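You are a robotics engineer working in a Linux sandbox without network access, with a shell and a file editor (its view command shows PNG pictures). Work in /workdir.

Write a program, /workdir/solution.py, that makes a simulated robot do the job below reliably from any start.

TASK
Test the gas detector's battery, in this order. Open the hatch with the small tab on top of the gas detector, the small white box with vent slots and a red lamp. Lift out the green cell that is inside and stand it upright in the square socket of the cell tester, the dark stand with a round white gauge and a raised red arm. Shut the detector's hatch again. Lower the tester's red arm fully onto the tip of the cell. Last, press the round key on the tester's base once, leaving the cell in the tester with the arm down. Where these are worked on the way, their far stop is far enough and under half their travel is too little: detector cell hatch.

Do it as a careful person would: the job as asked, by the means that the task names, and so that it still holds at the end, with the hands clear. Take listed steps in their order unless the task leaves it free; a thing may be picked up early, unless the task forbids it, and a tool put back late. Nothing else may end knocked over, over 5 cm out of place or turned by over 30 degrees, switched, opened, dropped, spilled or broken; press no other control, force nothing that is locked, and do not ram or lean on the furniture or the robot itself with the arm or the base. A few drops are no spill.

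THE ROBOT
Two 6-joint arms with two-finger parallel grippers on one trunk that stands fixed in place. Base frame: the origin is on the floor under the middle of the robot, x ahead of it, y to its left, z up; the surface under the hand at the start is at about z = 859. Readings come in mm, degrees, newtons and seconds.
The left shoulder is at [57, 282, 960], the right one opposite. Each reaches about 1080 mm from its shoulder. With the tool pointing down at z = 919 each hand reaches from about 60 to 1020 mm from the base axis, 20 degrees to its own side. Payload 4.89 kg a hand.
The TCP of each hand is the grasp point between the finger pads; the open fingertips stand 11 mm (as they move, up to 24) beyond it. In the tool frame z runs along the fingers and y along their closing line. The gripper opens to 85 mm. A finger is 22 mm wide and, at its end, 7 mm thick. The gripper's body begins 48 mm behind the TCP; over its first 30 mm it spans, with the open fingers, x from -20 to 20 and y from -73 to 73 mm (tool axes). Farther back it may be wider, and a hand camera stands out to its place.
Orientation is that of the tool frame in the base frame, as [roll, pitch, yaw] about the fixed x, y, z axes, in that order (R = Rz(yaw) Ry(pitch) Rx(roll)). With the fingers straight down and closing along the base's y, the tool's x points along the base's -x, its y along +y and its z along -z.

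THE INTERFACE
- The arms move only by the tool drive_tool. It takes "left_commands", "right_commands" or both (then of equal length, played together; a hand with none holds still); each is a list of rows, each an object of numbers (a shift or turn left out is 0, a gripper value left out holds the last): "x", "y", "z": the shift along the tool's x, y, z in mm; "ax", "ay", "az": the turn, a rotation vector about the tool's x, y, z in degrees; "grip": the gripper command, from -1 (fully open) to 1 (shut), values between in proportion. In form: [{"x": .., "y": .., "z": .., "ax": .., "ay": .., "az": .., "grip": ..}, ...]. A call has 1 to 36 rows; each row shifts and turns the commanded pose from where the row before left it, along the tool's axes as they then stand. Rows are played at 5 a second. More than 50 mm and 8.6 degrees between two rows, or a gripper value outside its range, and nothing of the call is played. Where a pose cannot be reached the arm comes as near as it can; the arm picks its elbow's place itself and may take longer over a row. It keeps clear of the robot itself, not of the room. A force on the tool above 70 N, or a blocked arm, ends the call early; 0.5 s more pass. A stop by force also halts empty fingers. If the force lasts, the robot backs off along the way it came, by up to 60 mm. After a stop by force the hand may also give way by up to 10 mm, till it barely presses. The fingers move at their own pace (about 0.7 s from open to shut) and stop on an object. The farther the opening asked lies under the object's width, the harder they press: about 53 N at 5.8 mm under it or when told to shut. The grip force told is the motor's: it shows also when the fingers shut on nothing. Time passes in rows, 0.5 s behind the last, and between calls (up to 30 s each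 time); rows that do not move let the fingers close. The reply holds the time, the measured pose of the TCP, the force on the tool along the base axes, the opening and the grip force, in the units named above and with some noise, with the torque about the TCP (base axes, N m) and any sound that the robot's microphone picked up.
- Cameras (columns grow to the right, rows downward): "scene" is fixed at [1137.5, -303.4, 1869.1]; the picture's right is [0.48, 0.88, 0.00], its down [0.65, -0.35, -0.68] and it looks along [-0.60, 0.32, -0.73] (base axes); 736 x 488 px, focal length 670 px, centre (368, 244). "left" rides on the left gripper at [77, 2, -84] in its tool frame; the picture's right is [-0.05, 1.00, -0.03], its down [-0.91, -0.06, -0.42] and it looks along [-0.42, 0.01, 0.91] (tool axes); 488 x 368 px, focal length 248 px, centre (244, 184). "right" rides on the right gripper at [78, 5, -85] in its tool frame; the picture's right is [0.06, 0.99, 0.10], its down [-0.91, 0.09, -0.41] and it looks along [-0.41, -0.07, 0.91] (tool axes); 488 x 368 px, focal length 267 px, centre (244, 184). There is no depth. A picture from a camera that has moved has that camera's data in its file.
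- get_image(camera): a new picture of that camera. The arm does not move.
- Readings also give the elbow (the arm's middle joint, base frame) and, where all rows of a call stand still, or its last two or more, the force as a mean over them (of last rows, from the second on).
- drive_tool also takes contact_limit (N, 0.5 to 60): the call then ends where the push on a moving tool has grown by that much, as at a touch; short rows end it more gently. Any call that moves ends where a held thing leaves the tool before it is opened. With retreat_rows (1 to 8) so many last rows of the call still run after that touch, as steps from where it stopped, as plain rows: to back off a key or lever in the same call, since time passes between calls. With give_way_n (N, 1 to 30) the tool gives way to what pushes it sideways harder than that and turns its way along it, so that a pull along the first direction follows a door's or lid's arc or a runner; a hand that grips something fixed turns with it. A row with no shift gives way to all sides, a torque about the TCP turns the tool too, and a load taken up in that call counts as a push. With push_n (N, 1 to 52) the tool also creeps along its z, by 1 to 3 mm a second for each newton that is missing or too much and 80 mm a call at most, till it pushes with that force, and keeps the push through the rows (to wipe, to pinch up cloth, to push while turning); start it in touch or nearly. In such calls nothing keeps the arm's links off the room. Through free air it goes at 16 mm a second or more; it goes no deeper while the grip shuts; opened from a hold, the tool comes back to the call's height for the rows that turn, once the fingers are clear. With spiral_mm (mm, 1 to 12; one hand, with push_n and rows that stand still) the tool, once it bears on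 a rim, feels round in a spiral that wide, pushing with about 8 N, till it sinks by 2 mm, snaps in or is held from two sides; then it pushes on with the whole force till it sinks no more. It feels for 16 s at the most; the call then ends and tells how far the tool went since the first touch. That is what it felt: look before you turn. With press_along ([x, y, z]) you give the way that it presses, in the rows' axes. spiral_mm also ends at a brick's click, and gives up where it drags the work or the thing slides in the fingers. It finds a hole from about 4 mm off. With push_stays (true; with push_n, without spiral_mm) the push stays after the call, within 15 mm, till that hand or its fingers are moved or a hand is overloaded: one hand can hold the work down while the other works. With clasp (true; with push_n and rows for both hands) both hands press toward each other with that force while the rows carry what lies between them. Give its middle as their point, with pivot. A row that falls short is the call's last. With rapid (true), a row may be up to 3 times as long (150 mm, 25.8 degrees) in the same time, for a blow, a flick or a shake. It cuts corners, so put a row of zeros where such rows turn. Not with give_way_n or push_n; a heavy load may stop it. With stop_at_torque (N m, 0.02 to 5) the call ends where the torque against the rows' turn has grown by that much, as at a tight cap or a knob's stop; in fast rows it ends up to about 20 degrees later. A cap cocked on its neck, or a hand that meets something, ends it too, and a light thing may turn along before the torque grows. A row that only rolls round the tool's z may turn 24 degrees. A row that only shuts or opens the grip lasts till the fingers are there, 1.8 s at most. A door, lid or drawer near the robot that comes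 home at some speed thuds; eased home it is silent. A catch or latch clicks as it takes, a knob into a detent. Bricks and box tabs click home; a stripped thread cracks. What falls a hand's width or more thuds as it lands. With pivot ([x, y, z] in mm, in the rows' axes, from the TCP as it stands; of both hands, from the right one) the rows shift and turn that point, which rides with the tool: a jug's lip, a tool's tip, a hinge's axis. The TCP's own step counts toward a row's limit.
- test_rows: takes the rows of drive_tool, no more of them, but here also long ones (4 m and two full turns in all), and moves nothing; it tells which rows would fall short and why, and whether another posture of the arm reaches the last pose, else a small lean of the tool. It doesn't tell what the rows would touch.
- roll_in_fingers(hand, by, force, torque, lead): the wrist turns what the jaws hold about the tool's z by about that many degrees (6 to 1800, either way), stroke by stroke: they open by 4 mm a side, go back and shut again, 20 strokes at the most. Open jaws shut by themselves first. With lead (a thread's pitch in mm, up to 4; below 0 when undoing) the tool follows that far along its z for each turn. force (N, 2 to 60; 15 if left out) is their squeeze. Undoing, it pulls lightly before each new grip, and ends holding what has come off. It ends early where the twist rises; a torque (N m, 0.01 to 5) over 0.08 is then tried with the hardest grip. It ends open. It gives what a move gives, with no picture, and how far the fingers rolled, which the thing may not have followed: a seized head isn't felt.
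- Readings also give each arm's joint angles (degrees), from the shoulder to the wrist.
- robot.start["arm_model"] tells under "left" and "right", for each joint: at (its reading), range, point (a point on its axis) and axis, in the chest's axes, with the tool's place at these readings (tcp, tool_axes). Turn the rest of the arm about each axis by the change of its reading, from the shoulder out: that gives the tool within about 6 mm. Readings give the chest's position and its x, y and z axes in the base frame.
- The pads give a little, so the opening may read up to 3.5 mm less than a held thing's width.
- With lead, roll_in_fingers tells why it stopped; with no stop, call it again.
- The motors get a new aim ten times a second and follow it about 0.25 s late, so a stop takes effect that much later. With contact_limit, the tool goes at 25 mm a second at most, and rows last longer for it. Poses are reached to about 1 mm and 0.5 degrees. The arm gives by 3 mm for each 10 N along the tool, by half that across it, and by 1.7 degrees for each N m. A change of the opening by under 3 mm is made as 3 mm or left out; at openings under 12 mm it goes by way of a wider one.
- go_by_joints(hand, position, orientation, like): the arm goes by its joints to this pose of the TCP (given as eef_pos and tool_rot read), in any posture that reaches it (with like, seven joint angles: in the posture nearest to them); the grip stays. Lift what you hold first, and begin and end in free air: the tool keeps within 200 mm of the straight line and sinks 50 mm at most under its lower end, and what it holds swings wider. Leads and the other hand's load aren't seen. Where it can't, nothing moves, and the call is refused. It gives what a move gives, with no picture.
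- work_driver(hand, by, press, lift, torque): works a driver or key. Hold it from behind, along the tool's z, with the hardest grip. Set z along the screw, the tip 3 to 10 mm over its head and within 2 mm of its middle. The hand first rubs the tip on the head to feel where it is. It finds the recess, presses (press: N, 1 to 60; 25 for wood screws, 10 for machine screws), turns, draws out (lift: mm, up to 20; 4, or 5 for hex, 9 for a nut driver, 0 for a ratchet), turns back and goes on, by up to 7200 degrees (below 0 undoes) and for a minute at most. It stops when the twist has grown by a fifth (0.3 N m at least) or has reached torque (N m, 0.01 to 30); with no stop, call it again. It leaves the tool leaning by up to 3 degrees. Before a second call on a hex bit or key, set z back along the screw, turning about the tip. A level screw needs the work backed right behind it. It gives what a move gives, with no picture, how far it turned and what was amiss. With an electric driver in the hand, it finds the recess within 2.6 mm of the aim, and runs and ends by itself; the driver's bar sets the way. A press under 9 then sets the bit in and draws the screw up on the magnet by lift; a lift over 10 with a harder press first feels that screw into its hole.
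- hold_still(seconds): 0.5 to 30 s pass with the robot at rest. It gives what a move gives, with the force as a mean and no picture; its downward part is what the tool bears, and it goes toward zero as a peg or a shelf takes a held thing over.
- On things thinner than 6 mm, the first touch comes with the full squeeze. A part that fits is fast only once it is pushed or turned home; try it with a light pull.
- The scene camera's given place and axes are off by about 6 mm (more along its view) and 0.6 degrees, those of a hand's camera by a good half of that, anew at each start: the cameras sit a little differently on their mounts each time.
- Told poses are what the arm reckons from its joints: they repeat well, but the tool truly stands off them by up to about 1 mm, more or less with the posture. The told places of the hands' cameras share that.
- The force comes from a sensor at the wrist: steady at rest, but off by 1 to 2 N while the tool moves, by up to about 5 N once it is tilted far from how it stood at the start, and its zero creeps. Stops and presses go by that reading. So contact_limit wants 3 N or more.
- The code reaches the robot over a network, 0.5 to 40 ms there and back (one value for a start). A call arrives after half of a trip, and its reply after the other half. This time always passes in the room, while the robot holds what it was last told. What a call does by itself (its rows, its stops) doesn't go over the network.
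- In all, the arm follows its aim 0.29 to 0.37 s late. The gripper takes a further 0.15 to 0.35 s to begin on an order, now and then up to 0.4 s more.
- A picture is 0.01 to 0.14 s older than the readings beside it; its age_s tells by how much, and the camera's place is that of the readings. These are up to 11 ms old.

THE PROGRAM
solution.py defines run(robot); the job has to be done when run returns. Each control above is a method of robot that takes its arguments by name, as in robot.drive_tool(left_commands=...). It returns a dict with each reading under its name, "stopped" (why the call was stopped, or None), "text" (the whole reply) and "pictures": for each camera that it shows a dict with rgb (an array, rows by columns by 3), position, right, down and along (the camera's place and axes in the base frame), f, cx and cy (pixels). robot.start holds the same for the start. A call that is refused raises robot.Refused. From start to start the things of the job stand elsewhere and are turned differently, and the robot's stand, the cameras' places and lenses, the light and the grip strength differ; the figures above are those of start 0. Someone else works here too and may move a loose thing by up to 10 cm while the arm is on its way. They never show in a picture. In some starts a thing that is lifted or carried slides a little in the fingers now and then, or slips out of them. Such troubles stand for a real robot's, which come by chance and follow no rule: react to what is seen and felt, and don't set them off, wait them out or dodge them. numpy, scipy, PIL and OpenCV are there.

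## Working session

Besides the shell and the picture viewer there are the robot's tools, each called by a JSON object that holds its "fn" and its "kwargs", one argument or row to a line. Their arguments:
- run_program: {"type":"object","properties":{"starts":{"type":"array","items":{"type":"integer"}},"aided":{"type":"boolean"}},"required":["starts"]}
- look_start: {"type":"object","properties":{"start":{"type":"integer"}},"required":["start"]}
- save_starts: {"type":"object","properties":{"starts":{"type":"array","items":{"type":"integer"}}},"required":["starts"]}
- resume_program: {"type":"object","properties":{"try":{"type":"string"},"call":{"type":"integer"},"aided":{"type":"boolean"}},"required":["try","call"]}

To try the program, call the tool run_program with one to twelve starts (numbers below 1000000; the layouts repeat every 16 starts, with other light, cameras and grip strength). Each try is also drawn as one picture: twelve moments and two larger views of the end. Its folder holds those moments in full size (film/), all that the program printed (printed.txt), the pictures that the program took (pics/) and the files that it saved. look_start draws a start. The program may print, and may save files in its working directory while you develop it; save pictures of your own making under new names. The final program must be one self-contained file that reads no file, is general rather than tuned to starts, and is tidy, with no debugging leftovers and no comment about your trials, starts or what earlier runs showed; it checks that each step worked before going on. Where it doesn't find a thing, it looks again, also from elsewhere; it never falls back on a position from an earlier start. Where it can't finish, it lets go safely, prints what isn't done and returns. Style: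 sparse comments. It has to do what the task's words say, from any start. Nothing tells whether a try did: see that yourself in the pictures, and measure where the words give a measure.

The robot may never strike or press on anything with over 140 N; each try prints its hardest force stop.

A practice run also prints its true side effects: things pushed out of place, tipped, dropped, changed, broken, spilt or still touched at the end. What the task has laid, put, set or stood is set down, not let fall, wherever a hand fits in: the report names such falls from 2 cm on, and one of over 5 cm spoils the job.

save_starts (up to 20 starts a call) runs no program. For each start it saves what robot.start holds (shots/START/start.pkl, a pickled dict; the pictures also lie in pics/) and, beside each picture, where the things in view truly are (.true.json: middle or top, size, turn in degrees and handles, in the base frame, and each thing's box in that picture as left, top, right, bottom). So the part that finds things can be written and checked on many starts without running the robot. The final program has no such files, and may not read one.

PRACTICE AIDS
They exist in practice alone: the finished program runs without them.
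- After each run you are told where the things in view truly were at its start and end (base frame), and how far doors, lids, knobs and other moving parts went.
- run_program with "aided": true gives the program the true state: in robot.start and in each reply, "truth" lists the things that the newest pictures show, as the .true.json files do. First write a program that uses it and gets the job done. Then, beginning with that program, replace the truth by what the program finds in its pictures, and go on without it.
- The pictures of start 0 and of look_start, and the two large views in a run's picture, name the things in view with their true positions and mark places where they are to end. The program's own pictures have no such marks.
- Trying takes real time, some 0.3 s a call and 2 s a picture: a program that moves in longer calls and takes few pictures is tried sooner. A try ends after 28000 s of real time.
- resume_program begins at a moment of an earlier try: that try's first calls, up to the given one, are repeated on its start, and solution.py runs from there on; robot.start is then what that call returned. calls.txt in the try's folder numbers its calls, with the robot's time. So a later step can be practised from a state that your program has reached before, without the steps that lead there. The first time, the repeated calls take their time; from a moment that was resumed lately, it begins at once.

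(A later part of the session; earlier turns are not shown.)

{"fn": "run_program", "kwargs": {
  "starts": [3200,3201,3202,3203,3204,3205,3206,3207,3208,3209]
}}

```text
start 3200: the program ran to its end; ended at 276 s after 211 calls; force stops 0; side effects: none; picture: runs/050_start3200/film.png
truly, at the start (base frame, mm): detector cell hatch middle [482.0, 86.0, 938.0], turned to -0.0 degrees (shut 0.0, open 130.0); tester bay top [588.0, -61.0, 874.0], turned -54.0 degrees; tester contact arm middle [562.0, -25.0, 953.0], turned to 116.3 degrees (shut 0.0, open 120.0); cell test key middle [620.0, -103.0, 877.0], slid to -0.0 (shut 0.0, open 3.0); detector test key middle [436.0, 130.0, 951.0], slid to -0.0 (shut 0.0, open 3.0); gas detector middle [453.0, 114.0, 903.0], turned -44.0 degrees; cleaned stamp middle [568.0, 147.0, 895.0], turned -51.0 degrees; ink pad middle [577.0, 282.0, 865.0], turned -44.0 degrees; changeover card middle [662.0, 80.0, 859.0], turned -43.0 degrees; cell tester middle [622.0, -61.0, 909.0], turned -54.0 degrees
truly, at the end (base frame, mm): detector cell hatch middle [485.0, 83.0, 938.0], turned to -0.0 degrees (shut 0.0, open 130.0); rechargeable cell middle [589.0, -62.0, 900.0], turned 49.0 degrees; tester bay top [589.0, -61.0, 874.0], turned -54.0 degrees; tester contact arm middle [585.0, -56.0, 929.0], turned to -0.0 degrees (shut 0.0, open 120.0); cell test key middle [620.0, -103.0, 877.0], slid to -0.0 (shut 0.0, open 3.0); cell tester middle [622.0, -61.0, 909.0], turned -54.0 degrees; detector test key middle [439.0, 128.0, 951.0], slid to -0.0 (shut 0.0, open 3.0); gas detector middle [455.0, 112.0, 903.0], turned -44.0 degrees; ink pad middle [577.0, 282.0, 865.0], turned -44.0 degrees; cleaned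 stamp middle [568.0, 147.0, 895.0], turned -51.0 degrees; changeover card middle [662.0, 80.0, 859.0], turned -43.0 degrees; door key card middle [931.0, -249.0, 859.0], turned -49.0 degrees
truly, parts that move: detector cell hatch turns from 0 (shut) to 130 (open) degrees: -0 at the start, -0 to 130 on the way, -0 at the end; tester contact arm turns from 0 (shut) to 120 (open) degrees: 116.3 at the start, -0 to 116.3 on the way, -0 at the end; cell test key slides from 0 (shut) to 3 (open) mm: -0 at the start, -0 to 3.2 on the way, -0 at the end; detector test key slides from 0 (shut) to 3 (open) mm: -0 at the start, -0 to -0 on the way, -0 at the end
The cell has been tested.

start 3201: the program ran to its end; ended at 253 s after 205 calls; force stops 0; side effects: none; picture: runs/050_start3201/film.png
truly, at the start (base frame, mm): detector cell hatch middle [471.0, 124.0, 957.0], turned to -0.0 degrees (shut 0.0, open 130.0); tester bay top [486.0, -28.0, 895.0], turned -108.0 degrees; tester contact arm middle [499.0, 15.0, 971.0], turned to 120.0 degrees (shut 0.0, open 120.0); cell test key middle [470.0, -77.0, 898.0], slid to -0.0 (shut 0.0, open 3.0); detector test key middle [452.0, 184.0, 971.0], slid to -0.0 (shut 0.0, open 3.0); gas detector middle [459.0, 163.0, 923.0], turned -72.0 degrees; cell tester middle [505.0, -55.0, 929.0], turned -108.0 degrees; cleaned stamp middle [589.0, 124.0, 915.0], turned -93.0 degrees; ink pad middle [684.0, 215.0, 886.0], turned -86.0 degrees; door key card middle [595.0, -391.0, 881.0], turned -91.0 degrees; door key card middle [662.0, -391.0, 881.0], turned -87.0 degrees; changeover card middle [614.0, 17.0, 880.0], turned -85.0 degrees; door key card middle [734.0, -391.0, 881.0], turned -89.0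 degrees; wrapped lavender soap middle [597.0, -498.0, 889.0], turned -88.0 degrees; wrapped lavender soap middle [663.0, -497.0, 905.0], turned -87.0 degrees; guest shower gel bottle middle [598.0, -562.0, 925.0], turned -90.0 degrees
truly, at the end (base frame, mm): detector cell hatch middle [472.0, 122.0, 957.0], turned to -0.0 degrees (shut 0.0, open 130.0); rechargeable cell middle [486.0, -29.0, 921.0], turned -6.0 degrees; tester bay top [486.0, -28.0, 895.0], turned -108.0 degrees; tester contact arm middle [488.0, -22.0, 949.0], turned to -0.0 degrees (shut 0.0, open 120.0); cell test key middle [470.0, -77.0, 898.0], slid to -0.0 (shut 0.0, open 3.0); cell tester middle [505.0, -55.0, 929.0], turned -108.0 degrees; detector test key middle [453.0, 182.0, 971.0], slid to -0.0 (shut 0.0, open 3.0); changeover card middle [614.0, 17.0, 880.0], turned -85.0 degrees; gas detector middle [460.0, 160.0, 923.0], turned -72.0 degrees; cleaned stamp middle [589.0, 124.0, 915.0], turned -93.0 degrees; ink pad middle [684.0, 215.0, 886.0], turned -86.0 degrees; door key card middle [595.0, -391.0, 881.0], turned -91.0 degrees
truly, parts that move: detector cell hatch turns from 0 (shut) to 130 (open) degrees: -0 at the start, -0 to 130 on the way, -0 at the end; tester contact arm turns from 0 (shut) to 120 (open) degrees: 120 at the start, -0 to 120 on the way, -0 at the end; cell test key slides from 0 (shut) to 3 (open) mm: -0 at the start, -0 to 3.1 on the way, -0 at the end; detector test key slides from 0 (shut) to 3 (open) mm: -0 at the start, -0 to -0 on the way, -0 at the end; shampoo drawer slides from 0 (shut) to 398 (open) mm: 0 at the start, 0 to 0 on the way, 0 at the end; charger contact bar turns from 0 (shut) to 110 (open) degrees: -0 at the start, -0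 to -0 on the way, -0 at the end; shower gel drawer slides from 0 (shut) to 398 (open) mm: 0 at the start, 0 to 0 on the way, 0 at the end
The cell has been tested.

start 3202: the program ran to its end; ended at 259 s after 203 calls; force stops 0; side effects: none; picture: runs/050_start3202/film.png
truly, at the start (base frame, mm): detector cell hatch middle [434.0, 82.0, 911.0], turned to -0.0 degrees (shut 0.0, open 130.0); tester bay top [438.0, -97.0, 853.0], turned -73.0 degrees; tester contact arm middle [426.0, -57.0, 924.0], turned to 120.0 degrees (shut 0.0, open 120.0); cell test key middle [452.0, -143.0, 856.0], slid to -0.0 (shut 0.0, open 3.0); detector test key middle [450.0, 137.0, 923.0], slid to -0.0 (shut 0.0, open 3.0); gas detector middle [444.0, 117.0, 879.0], turned -106.0 degrees; cleaned stamp middle [553.0, 63.0, 872.0], turned -94.0 degrees; ink pad middle [644.0, 146.0, 845.0], turned -87.0 degrees; cell tester middle [467.0, -107.0, 884.0], turned -73.0 degrees; door key card middle [554.0, -413.0, 840.0], turned -91.0 degrees; door key card middle [616.0, -414.0, 840.0], turned -88.0 degrees; changeover card middle [575.0, -36.0, 840.0], turned -86.0 degrees; door key card middle [685.0, -415.0, 840.0], turned -89.0 degrees; wrapped lavender soap middle [554.0, -512.0, 847.0], turned -89.0 degrees; wrapped lavender soap middle [616.0, -512.0, 847.0], turned -88.0 degrees; guest shower gel bottle middle [553.0, -571.0, 880.0], turned -90.0 degrees
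truly, at the end (base frame, mm): detector cell hatch middle [433.0, 79.0, 911.0], turned to -0.0 degrees (shut 0.0, open 130.0); rechargeable cell middle [439.0, -97.0, 877.0], turned 29.0 degrees; tester bay top [439.0, -96.0, 853.0], turned -73.0 degrees; tester contact arm middle [437.0, -91.0, 903.0], turned to -0.0 degrees (shut 0.0, open 120.0); cell test key middle [452.0, -142.0, 856.0], slid to -0.0 (shut 0.0, open 3.0); cell tester middle [467.0, -107.0, 884.0], turned -73.0 degrees; changeover card middle [575.0, -36.0, 840.0], turned -86.0 degrees; detector test key middle [450.0, 134.0, 923.0], slid to -0.0 (shut 0.0, open 3.0); cleaned stamp middle [553.0, 63.0, 872.0], turned -94.0 degrees; gas detector middle [444.0, 114.0, 879.0], turned -106.0 degrees; door key card middle [554.0, -413.0, 840.0], turned -91.0 degrees; ink pad middle [644.0, 146.0, 845.0], turned -87.0 degrees; door key card middle [616.0, -414.0, 840.0], turned -88.0 degrees
truly, parts that move: detector cell hatch turns from 0 (shut) to 130 (open) degrees: -0 at the start, -0 to 129.9 on the way, -0 at the end; tester contact arm turns from 0 (shut) to 120 (open) degrees: 120 at the start, -0 to 120 on the way, -0 at the end; cell test key slides from 0 (shut) to 3 (open) mm: -0 at the start, -0 to 2.9 on the way, -0 at the end; detector test key slides from 0 (shut) to 3 (open) mm: -0 at the start, -0 to -0 on the way, -0 at the end; charger contact bar turns from 0 (shut) to 110 (open) degrees: -0 at the start, -0 to -0 on the way, -0 at the end
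The cell has been tested.

start 3203: the program ran to its end; ended at 263 s after 202 calls; force stops 0; side effects: none; picture: runs/050_start3203/film.png
truly, at the start (base frame, mm): detector cell hatch middle [438.0, -17.0, 911.0], turned to -0.0 degrees (shut 0.0, open 130.0); tester bay top [430.0, -179.0, 847.0], turned -78.0 degrees; tester contact arm middle [421.0, -136.0, 926.0], turned to 116.5 degrees (shut 0.0, open 120.0); cell test key middle [441.0, -230.0, 851.0], slid to -0.0 (shut 0.0, open 3.0); detector test key middle [439.0, 47.0, 924.0], slid to -0.0 (shut 0.0, open 3.0); gas detector middle [439.0, 24.0, 876.0], turned -90.0 degrees; cleaned stamp middle [562.0, -27.0, 868.0], turned -99.0 degrees; door key card middle [514.0, -547.0, 833.0], turned -97.0 degrees; door key card middle [582.0, -554.0, 833.0], turned -93.0 degrees; door key card middle [655.0, -561.0, 833.0], turned -95.0 degrees; ink pad middle [668.0, 55.0, 838.0], turned -92.0 degrees; cell tester middle [461.0, -193.0, 882.0], turned -78.0 degrees; wrapped lavender soap middle [506.0, -654.0, 841.0], turned -94.0 degrees; wrapped lavender soap middle [572.0, -660.0, 841.0], turned -93.0 degrees; changeover card middle [576.0, -137.0, 833.0], turned -91.0 degrees; guest shower gel bottle middle [499.0, -718.0, 876.0], turned -95.0 degrees
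truly, at the end (base frame, mm): detector cell hatch middle [438.0, -20.0, 911.0], turned to -0.0 degrees (shut 0.0, open 130.0); rechargeable cell middle [430.0, -179.0, 874.0], turned 25.0 degrees; tester bay top [431.0, -179.0, 847.0], turned -78.0 degrees; tester contact arm middle [429.0, -173.0, 903.0], turned to -0.0 degrees (shut 0.0, open 120.0); cell test key middle [442.0, -230.0, 851.0], slid to -0.0 (shut 0.0, open 3.0); cell tester middle [461.0, -193.0, 882.0], turned -78.0 degrees; detector test key middle [438.0, 44.0, 924.0], slid to -0.0 (shut 0.0, open 3.0); changeover card middle [576.0, -137.0, 833.0], turned -91.0 degrees; gas detector middle [438.0, 21.0, 876.0], turned -90.0 degrees; cleaned stamp middle [562.0, -27.0, 868.0], turned -99.0 degrees; ink pad middle [668.0, 55.0, 838.0], turned -92.0 degrees
truly, parts that move: detector cell hatch turns from 0 (shut) to 130 (open) degrees: -0 at the start, -0 to 130 on the way, -0 at the end; tester contact arm turns from 0 (shut) to 120 (open) degrees: 116.5 at the start, -0 to 116.5 on the way, -0 at the end; cell test key slides from 0 (shut) to 3 (open) mm: -0 at the start, -0 to 3.1 on the way, -0 at the end; detector test key slides from 0 (shut) to 3 (open) mm: -0 at the start, -0 to -0 on the way, -0 at the end; card write key slides from 0 (shut) to 3 (open) mm: -0 at the start, -0 to -0 on the way, -0 at the end; charger contact bar turns from 0 (shut) to 110 (open) degrees: -0 at the start, -0 to -0 on the way, -0 at the end
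The cell has been tested.

start 3204: the program ran to its end; ended at 245 s after 204 calls; force stops 0; side effects: none; picture: runs/050_start3204/film.png
truly, at the start (base frame, mm): detector cell hatch middle [427.0, 142.0, 978.0], turned to -0.0 degrees (shut 0.0, open 130.0); rechargeable cell middle [429.0, 151.0, 957.0], turned 80.0 degrees; tester bay top [446.0, -27.0, 914.0], turned -70.0 degrees; tester contact arm middle [430.0, 16.0, 992.0], turned to 120.0 degrees (shut 0.0, open 120.0); cell test key middle [464.0, -76.0, 918.0], slid to -0.0 (shut 0.0, open 3.0); detector test key middle [438.0, 204.0, 991.0], slid to -0.0 (shut 0.0, open 3.0); gas detector middle [434.0, 182.0, 943.0], turned -100.0 degrees; ink pad middle [644.0, 243.0, 906.0], turned -85.0 degrees; cleaned stamp middle [554.0, 148.0, 935.0], turned -92.0 degrees; cell tester middle [478.0, -36.0, 949.0], turned -70.0 degrees; changeover card middle [582.0, 40.0, 900.0], turned -84.0 degrees
truly, at the end (base frame, mm): detector cell hatch middle [427.0, 139.0, 978.0], turned to -0.0 degrees (shut 0.0, open 130.0); rechargeable cell middle [446.0, -27.0, 941.0], turned 49.0 degrees; tester bay top [446.0, -27.0, 914.0], turned -70.0 degrees; tester contact arm middle [444.0, -21.0, 970.0], turned to -0.0 degrees (shut 0.0, open 120.0); cell test key middle [464.0, -76.0, 918.0], slid to -0.0 (shut 0.0, open 3.0); cell tester middle [478.0, -36.0, 949.0], turned -70.0 degrees; changeover card middle [582.0, 40.0, 900.0], turned -84.0 degrees; detector test key middle [438.0, 201.0, 991.0], slid to -0.0 (shut 0.0, open 3.0); gas detector middle [434.0, 179.0, 943.0], turned -100.0 degrees; cleaned stamp middle [554.0, 148.0, 935.0], turned -92.0 degrees; ink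 pad middle [644.0, 243.0, 906.0], turned -85.0 degrees
truly, parts that move: detector cell hatch turns from 0 (shut) to 130 (open) degrees: -0 at the start, -0 to 130 on the way, -0 at the end; tester contact arm turns from 0 (shut) to 120 (open) degrees: 120 at the start, -0 to 120 on the way, -0 at the end; cell test key slides from 0 (shut) to 3 (open) mm: -0 at the start, -0 to 3.1 on the way, -0 at the end; detector test key slides from 0 (shut) to 3 (open) mm: -0 at the start, -0 to -0 on the way, -0 at the end; charger contact bar turns from 0 (shut) to 110 (open) degrees: -0 at the start, -0 to -0 on the way, -0 at the end
The cell has been tested.

start 3205: the program ran to its end; ended at 259 s after 208 calls; force stops 0; side effects: none; picture: runs/050_start3205/film.png
truly, at the start (base frame, mm): detector cell hatch middle [454.0, 77.0, 905.0], turned to -0.0 degrees (shut 0.0, open 130.0); tester bay top [458.0, -69.0, 847.0], turned -84.0 degrees; tester contact arm middle [453.0, -27.0, 919.0], turned to 120.0 degrees (shut 0.0, open 120.0); cell test key middle [463.0, -117.0, 850.0], slid to -0.0 (shut 0.0, open 3.0); detector test key middle [457.0, 135.0, 918.0], slid to -0.0 (shut 0.0, open 3.0); cell tester middle [484.0, -85.0, 879.0], turned -84.0 degrees; gas detector middle [456.0, 114.0, 874.0], turned -94.0 degrees; cleaned stamp middle [553.0, 78.0, 866.0], turned -92.0 degrees; ink pad middle [639.0, 165.0, 839.0], turned -85.0 degrees; changeover card middle [578.0, -22.0, 833.0], turned -84.0 degrees; door key card middle [569.0, -406.0, 834.0], turned -89.0 degrees; door key card middle [632.0, -404.0, 834.0], turned -86.0 degrees; charger contact bar middle [860.0, -155.0, 901.0], turned to -0.0 degrees (shut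 0.0, open 110.0); door key card middle [699.0, -403.0, 834.0], turned -88.0 degrees; cell charger middle [863.0, -155.0, 852.0], turned -87.0 degrees; wrapped lavender soap middle [574.0, -505.0, 841.0], turned -87.0 degrees
truly, at the end (base frame, mm): detector cell hatch middle [453.0, 73.0, 905.0], turned to -0.0 degrees (shut 0.0, open 130.0); rechargeable cell middle [457.0, -69.0, 871.0], turned 25.0 degrees; tester bay top [458.0, -69.0, 847.0], turned -84.0 degrees; tester contact arm middle [457.0, -63.0, 898.0], turned to -0.0 degrees (shut 0.0, open 120.0); cell test key middle [463.0, -117.0, 850.0], slid to -0.0 (shut 0.0, open 3.0); cell tester middle [484.0, -85.0, 879.0], turned -84.0 degrees; detector test key middle [457.0, 132.0, 918.0], slid to -0.0 (shut 0.0, open 3.0); gas detector middle [455.0, 111.0, 874.0], turned -93.0 degrees; changeover card middle [578.0, -22.0, 833.0], turned -84.0 degrees; cleaned stamp middle [553.0, 78.0, 866.0], turned -92.0 degrees; ink pad middle [639.0, 165.0, 839.0], turned -85.0 degrees; door key card middle [569.0, -406.0, 834.0], turned -89.0 degrees
truly, parts that move: detector cell hatch turns from 0 (shut) to 130 (open) degrees: -0 at the start, -0 to 130 on the way, -0 at the end; tester contact arm turns from 0 (shut) to 120 (open) degrees: 120 at the start, -0 to 120 on the way, -0 at the end; cell test key slides from 0 (shut) to 3 (open) mm: -0 at the start, -0 to 2.9 on the way, -0 at the end; detector test key slides from 0 (shut) to 3 (open) mm: -0 at the start, -0 to -0 on the way, -0 at the end; charger contact bar turns from 0 (shut) to 110 (open) degrees: -0 at the start, -0 to -0 on the way, -0 at the end
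The cell has been tested.

start 3206: the program ran to its end; ended at 275 s after 215 calls; force stops 0; side effects: none; picture: runs/050_start3206/film.png
truly, at the start (base frame, mm): detector cell hatch middle [613.0, 94.0, 933.0], turned to -0.0 degrees (shut 0.0, open 130.0); tester bay top [623.0, -63.0, 870.0], turned -92.0 degrees; tester contact arm middle [624.0, -18.0, 947.0], turned to 120.0 degrees (shut 0.0, open 120.0); cell test key middle [621.0, -114.0, 874.0], slid to -0.0 (shut 0.0, open 3.0); detector test key middle [633.0, 153.0, 946.0], slid to -0.0 (shut 0.0, open 3.0); cell tester middle [648.0, -83.0, 905.0], turned -92.0 degrees; gas detector middle [626.0, 131.0, 899.0], turned -109.0 degrees; cleaned stamp middle [749.0, 71.0, 891.0], turned -98.0 degrees; changeover card middle [766.0, -38.0, 856.0], turned -90.0 degrees; door key card middle [717.0, -442.0, 857.0], turned -95.0 degrees; ink pad middle [847.0, 155.0, 862.0], turned -91.0 degrees
truly, at the end (base frame, mm): detector cell hatch middle [613.0, 90.0, 933.0], turned to -0.0 degrees (shut 0.0, open 130.0); rechargeable cell middle [623.0, -63.0, 896.0], turned 11.0 degrees; tester bay top [623.0, -63.0, 870.0], turned -92.0 degrees; tester contact arm middle [623.0, -56.0, 925.0], turned to -0.0 degrees (shut 0.0, open 120.0); cell test key middle [621.0, -114.0, 874.0], slid to -0.0 (shut 0.0, open 3.0); cell tester middle [648.0, -83.0, 905.0], turned -92.0 degrees; detector test key middle [633.0, 149.0, 946.0], slid to -0.0 (shut 0.0, open 3.0); gas detector middle [626.0, 128.0, 899.0], turned -109.0 degrees; changeover card middle [766.0, -38.0, 856.0], turned -90.0 degrees; cleaned stamp middle [749.0, 71.0, 891.0], turned -98.0 degrees; ink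 pad middle [847.0, 155.0, 862.0], turned -91.0 degrees; door key card middle [717.0, -442.0, 857.0], turned -95.0 degrees
truly, parts that move: detector cell hatch turns from 0 (shut) to 130 (open) degrees: -0 at the start, -0 to 130 on the way, -0 at the end; tester contact arm turns from 0 (shut) to 120 (open) degrees: 120 at the start, -0 to 120 on the way, -0 at the end; cell test key slides from 0 (shut) to 3 (open) mm: -0 at the start, -0 to 3.1 on the way, -0 at the end; detector test key slides from 0 (shut) to 3 (open) mm: -0 at the start, -0 to -0 on the way, -0 at the end; charger contact bar turns from 0 (shut) to 110 (open) degrees: -0 at the start, -0 to -0 on the way, -0 at the end
The cell has been tested.

start 3207: the program ran to its end; ended at 331 s after 290 calls; force stops 0; side effects: none; picture: runs/050_start3207/film.png
truly, at the start (base frame, mm): detector cell hatch middle [779.0, 101.0, 1051.0], turned to -0.0 degrees (shut 0.0, open 130.0); tester contact arm middle [764.0, -17.0, 1065.0], turned to 120.0 degrees (shut 0.0, open 120.0); cell test key middle [747.0, -113.0, 992.0], slid to -0.0 (shut 0.0, open 3.0); cell tester middle [779.0, -85.0, 1023.0], turned -100.0 degrees; detector test key middle [786.0, 164.0, 1065.0], slid to -0.0 (shut 0.0, open 3.0); gas detector middle [783.0, 141.0, 1017.0], turned -97.0 degrees
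truly, at the end (base frame, mm): detector cell hatch middle [777.0, 92.0, 1051.0], turned to -0.0 degrees (shut 0.0, open 130.0); rechargeable cell middle [756.0, -61.0, 1014.0], turned 1.0 degrees; tester bay top [756.0, -61.0, 988.0], turned -100.0 degrees; tester contact arm middle [758.0, -54.0, 1043.0], turned to -0.0 degrees (shut 0.0, open 120.0); cell test key middle [747.0, -112.0, 992.0], slid to -0.0 (shut 0.0, open 3.0); cell tester middle [779.0, -85.0, 1023.0], turned -100.0 degrees; detector test key middle [784.0, 156.0, 1065.0], slid to -0.0 (shut 0.0, open 3.0); gas detector middle [781.0, 133.0, 1017.0], turned -96.0 degrees; changeover card middle [904.0, -35.0, 974.0], turned -91.0 degrees; cleaned stamp middle [890.0, 75.0, 1009.0], turned -99.0 degrees; shampoo drawer middle [802.0, -13.0, 802.0], slid to 0.0 (shut 0.0, open 399.0); ink pad middle [994.0, 157.0, 979.0], turned -92.0 degrees
truly, parts that move: detector cell hatch turns from 0 (shut) to 130 (open) degrees: -0 at the start, -0 to 130 on the way, -0 at the end; tester contact arm turns from 0 (shut) to 120 (open) degrees: 120 at the start, -0 to 120 on the way, -0 at the end; cell test key slides from 0 (shut) to 3 (open) mm: -0 at the start, -0 to 3.1 on the way, -0 at the end; detector test key slides from 0 (shut) to 3 (open) mm: -0 at the start, -0 to -0 on the way, -0 at the end; shampoo drawer slides from 0 (shut) to 399 (open) mm: 0 at the start, 0 to 0 on the way, 0 at the end; shower gel drawer slides from 0 (shut) to 399 (open) mm: 0 at the start, 0 to 0 on the way, 0 at the end
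Looking again: the left hand did not get hold of the detector.
The cell has been tested.

start 3208: the program ran to its end; ended at 260 s after 207 calls; force stops 0; side effects: none; picture: runs/050_start3208/film.png
truly, at the start (base frame, mm): detector cell hatch middle [394.0, 16.0, 829.0], turned to -0.0 degrees (shut 0.0, open 130.0); tester bay top [425.0, -124.0, 772.0], turned -97.0 degrees; tester contact arm middle [430.0, -86.0, 844.0], turned to 112.4 degrees (shut 0.0, open 120.0); cell test key middle [419.0, -171.0, 775.0], slid to -0.0 (shut 0.0, open 3.0); detector test key middle [398.0, 73.0, 841.0], slid to -0.0 (shut 0.0, open 3.0); ink pad middle [587.0, 105.0, 763.0], turned -85.0 degrees; cleaned stamp middle [505.0, 18.0, 790.0], turned -92.0 degrees; gas detector middle [396.0, 52.0, 798.0], turned -94.0 degrees; cell tester middle [446.0, -145.0, 803.0], turned -97.0 degrees; door key card middle [525.0, -459.0, 758.0], turned -89.0 degrees; door key card middle [586.0, -457.0, 758.0], turned -85.0 degrees; changeover card middle [530.0, -80.0, 758.0], turned -83.0 degrees; charger contact bar middle [802.0, -209.0, 824.0], turned to -0.0 degrees (shut 0.0, open 110.0); door key card middle [650.0, -455.0, 758.0], turned -87.0 degrees; cell charger middle [805.0, -209.0, 777.0], turned -86.0 degrees; wrapped lavender soap middle [531.0, -557.0, 766.0], turned 94.0 degrees
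truly, at the end (base frame, mm): detector cell hatch middle [393.0, 12.0, 829.0], turned to -0.0 degrees (shut 0.0, open 130.0); rechargeable cell middle [425.0, -124.0, 795.0], turned 6.0 degrees; tester bay top [425.0, -124.0, 772.0], turned -97.0 degrees; tester contact arm middle [426.0, -119.0, 822.0], turned to -0.0 degrees (shut 0.0, open 120.0); cell test key middle [419.0, -171.0, 775.0], slid to -0.0 (shut 0.0, open 3.0); cell tester middle [447.0, -145.0, 803.0], turned -97.0 degrees; detector test key middle [397.0, 70.0, 841.0], slid to -0.0 (shut 0.0, open 3.0); gas detector middle [396.0, 49.0, 798.0], turned -94.0 degrees; cleaned stamp middle [505.0, 18.0, 790.0], turned -92.0 degrees; changeover card middle [530.0, -80.0, 758.0], turned -84.0 degrees; ink pad middle [587.0, 105.0, 763.0], turned -85.0 degrees; cotton guest napkin middle [685.0, 678.0, 809.0], its own corners [[823.0, 518.0, 809.0], [804.0, 839.0, 811.0], [556.0, 832.0, 810.0], [575.0, 511.0, 810.0]], 100% lying open; door key card middle [525.0, -459.0, 758.0], turned -89.0 degrees
truly, parts that move: detector cell hatch turns from 0 (shut) to 130 (open) degrees: -0 at the start, -0 to 130 on the way, -0 at the end; tester contact arm turns from 0 (shut) to 120 (open) degrees: 112.4 at the start, -0 to 112.4 on the way, -0 at the end; cell test key slides from 0 (shut) to 3 (open) mm: -0 at the start, -0 to 2.8 on the way, -0 at the end; detector test key slides from 0 (shut) to 3 (open) mm: -0 at the start, -0 to -0 on the way, -0 at the end; charger contact bar turns from 0 (shut) to 110 (open) degrees: -0 at the start, -0 to -0 on the way, -0 at the end
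The cell has been tested.

start 3209: the program ran to its end; ended at 257 s after 200 calls; force stops 0; side effects: none; picture: runs/050_start3209/film.png
truly, at the start (base frame, mm): detector cell hatch middle [483.0, 42.0, 846.0], turned to -0.0 degrees (shut 0.0, open 130.0); tester bay top [494.0, -108.0, 789.0], turned -102.0 degrees; tester contact arm middle [502.0, -68.0, 859.0], turned to 120.0 degrees (shut 0.0, open 120.0); cell test key middle [484.0, -153.0, 793.0], slid to -0.0 (shut 0.0, open 3.0); detector test key middle [476.0, 98.0, 858.0], slid to -0.0 (shut 0.0, open 3.0); door key card middle [578.0, -435.0, 777.0], turned -93.0 degrees; door key card middle [638.0, -438.0, 777.0], turned -89.0 degrees; gas detector middle [478.0, 78.0, 816.0], turned -82.0 degrees; wrapped lavender soap middle [575.0, -531.0, 784.0], turned -91.0 degrees; door key card middle [705.0, -440.0, 777.0], turned -91.0 degrees; cleaned stamp middle [592.0, 31.0, 808.0], turned -96.0 degrees; wrapped lavender soap middle [635.0, -533.0, 784.0], turned -89.0 degrees; ink pad middle [682.0, 110.0, 782.0], turned -89.0 degrees; guest shower gel bottle middle [573.0, -589.0, 816.0], turned -92.0 degrees; cell tester middle [513.0, -130.0, 821.0], turned -102.0 degrees; guest shower gel bottle middle [624.0, -591.0, 816.0], turned -90.0 degrees
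truly, at the end (base frame, mm): detector cell hatch middle [483.0, 40.0, 846.0], turned to -0.0 degrees (shut 0.0, open 130.0); rechargeable cell middle [494.0, -107.0, 813.0], turned 0.0 degrees; tester bay top [494.0, -108.0, 789.0], turned -102.0 degrees; tester contact arm middle [495.0, -102.0, 839.0], turned to -0.0 degrees (shut 0.0, open 120.0); cell test key middle [484.0, -153.0, 793.0], slid to -0.0 (shut 0.0, open 3.0); cell tester middle [513.0, -130.0, 821.0], turned -102.0 degrees; detector test key middle [476.0, 96.0, 858.0], slid to -0.0 (shut 0.0, open 3.0); changeover card middle [611.0, -66.0, 777.0], turned -88.0 degrees; gas detector middle [478.0, 76.0, 816.0], turned -82.0 degrees; cleaned stamp middle [592.0, 31.0, 808.0], turned -96.0 degrees; ink pad middle [682.0, 110.0, 782.0], turned -89.0 degrees; shampoo drawer middle [516.0, -52.0, 639.0], slid to 0.0 (shut 0.0, open 365.0); door key card middle [578.0, -435.0, 777.0], turned -93.0 degrees; door key card middle [638.0, -438.0, 777.0], turned -89.0 degrees; charger contact bar middle [879.0, -212.0, 842.0], turned to -0.0 degrees (shut 0.0, open 110.0)
truly, parts that move: detector cell hatch turns from 0 (shut) to 130 (open) degrees: -0 at the start, -0 to 130 on the way, -0 at the end; tester contact arm turns from 0 (shut) to 120 (open) degrees: 120 at the start, -0 to 120 on the way, -0 at the end; cell test key slides from 0 (shut) to 3 (open) mm: -0 at the start, -0 to 2.8 on the way, -0 at the end; detector test key slides from 0 (shut) to 3 (open) mm: -0 at the start, -0 to -0 on the way, -0 at the end; card write key slides from 0 (shut) to 3 (open) mm: -0 at the start, -0 to -0 on the way, -0 at the end; shampoo drawer slides from 0 (shut) to 365 (open) mm: 0 at the start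, 0 to 0 on the way, 0 at the end; charger contact bar turns from 0 (shut) to 110 (open) degrees: -0 at the start, -0 to -0 on the way, -0 at the end; soaps drawer slides from 0 (shut) to 365 (open) mm: 0 at the start, 0 to 0 on the way, 0 at the end
The cell has been tested.
```

```bash
cd /workdir && md5sum solution.py dev/solution_050.py && wc -l solution.py && grep -n "def holds" -A14 solution.py && grep -n "def steady" -A60 solution.py
```

```text
f99e9bf8d07da2d652c68de4290333b4  solution.py
f99e9bf8d07da2d652c68de4290333b4  dev/solution_050.py
1141 solution.py
184:    def holds(self, pixels):
185-        return ((pixels > 3) & (pixels < self.size - 4)).all(-1)
186-
187-    def shows(self, points, parts=()):
188-        return self.holds(self.project(points)) & ~hidden(points, self.eye, [*self.blind, *parts])
189-
190-    def index(self, pixels):
191-        pixels = np.clip(pixels + 0.5, 0, self.size - 1).astype(int)
192-        return pixels[..., 1], pixels[..., 0]
193-
194-    def edges(self, parts, spacing):
195-        """The visible edge points of the parts, their normals in the picture and the part each lies on."""
196-        eye = self.eye
197-        lines = [outline(part, eye, spacing) for part in parts]
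198-        points = np.concatenate([part.centre + line[0] @ part.axes.T for part, line in zip(parts, lines)])
--
533:    def holds(self, width):
534-        return abs(self.width - width) < 4 and self.read("grasp_force") > 8
535-
536-    def parts(self):
537-        return moved(gripper(self.width), self.place, self.axes)
538-
539-    def row(self, shift, twist=np.zeros(3), axes=None):
540-        """A row for a shift and a twist that are given in the base's axes."""
541-        axes = self.aim[1] if axes is None else axes
542-        return dict(zip(ROW_KEYS, map(float, np.r_[shift @ axes, twist @ axes])))
543-
544-    def rows(self, poses, step=45, swing=8):
545-        (place, axes), rows = self.aim, []
546-        for goal, goal_axes in poses:
547-            twist = np.degrees(Rotation.from_matrix(goal_axes @ axes.T).as_rotvec())
824:    def steady(self, place):
825-        self.left_hold = place
826-        self.left.creep(place)
827-        self.left.grip(SHUT)
828-        if not self.left.holds(DETECTOR_WIDTH * self.scale):
829-            raise Trouble("the left hand did not get hold of the detector")
830-
831-    def hold_rear(self):
832-        if self.left_hold is None:
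833-            axes, place = lean(-self.detector.axes[:, 0], 45), self.detector.at((-42, 0, 45))
834-            self.left.follow([(place - 110 * axes[:, 2] + 30 * UP, axes), (place - 65 * axes[:, 2], axes)], opening=74)
835-            self.steady(place)
836-
837-    def let_go(self, park=True):
838-        """The left hand sets the detector down, opens and goes clear."""
839-        left = self.left
840-        if self.left_hold is not None:
841-            if left.place[2] > self.left_hold[2] + 2 and left.width < 60:
842-                left.move(np.append(left.aim[0][:2], self.left_hold[2]), slack=np.inf, contact_limit=30)
843-            left.grip(OPEN)
844-            self.left_hold = None
845-            left.move(left.place - 75 * left.axes[:, 2], slack=np.inf)
846-        if park:
847-            height = max(min(self.bench.level[0] + 200, self.survey_height), left.place[2])
848-            left.follow([(np.append(spot, height), left.axes) for spot in (left.place[:2], PARKED)], slack=np.inf)
849-
850-    def slide_detector(self, shift):
851-        self.hold_rear()
852-        self.left.move(self.left.aim[0] + shift, step=8)
853-        self.detector.pose[:2] += shift[:2]
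854-        self.drawn += shift
855-
856-    def return_detector(self):
857-        if self.drawn.any():
858-            self.slide_detector(-self.drawn)
859-
860-    def way_into_reach(self):
861-        """How far the detector has to be drawn toward the robot for the right hand to work its tab."""
862-        detector = self.detector
863-        way = unit(np.cross(UP, self.tester.at((0, 0, 0)) - detector.at((0, 0, 0))))
864-        way *= -np.sign(way[0])
865-        for shift in np.outer((0, 40, 70, 100), way):
866-            if self.right.reaches([(detector.at((70, 0, 175)) + shift, lean(detector.axes[:, 0], 12))]):
867-                break
868-        return shift
869-
870-    def take_hold(self):
871-        """Leaves the detector within reach, its hatch out of the catch and its rear in the left hand."""
872-        try:
873-            if self.left_hold is not None:
874-                self.let_go()
875-            shift = np.zeros(3) if self.drawn.any() else self.way_into_reach()
876-            if shift.any():
877-                self.slide_detector(shift)
878-                self.let_go()
879-                self.track(self.detector)
880-            if self.detector.angle < 5:
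881-                self.unlatch()
882-            self.hold_rear()
883-        except Trouble:
884-            self.withdraw()
```

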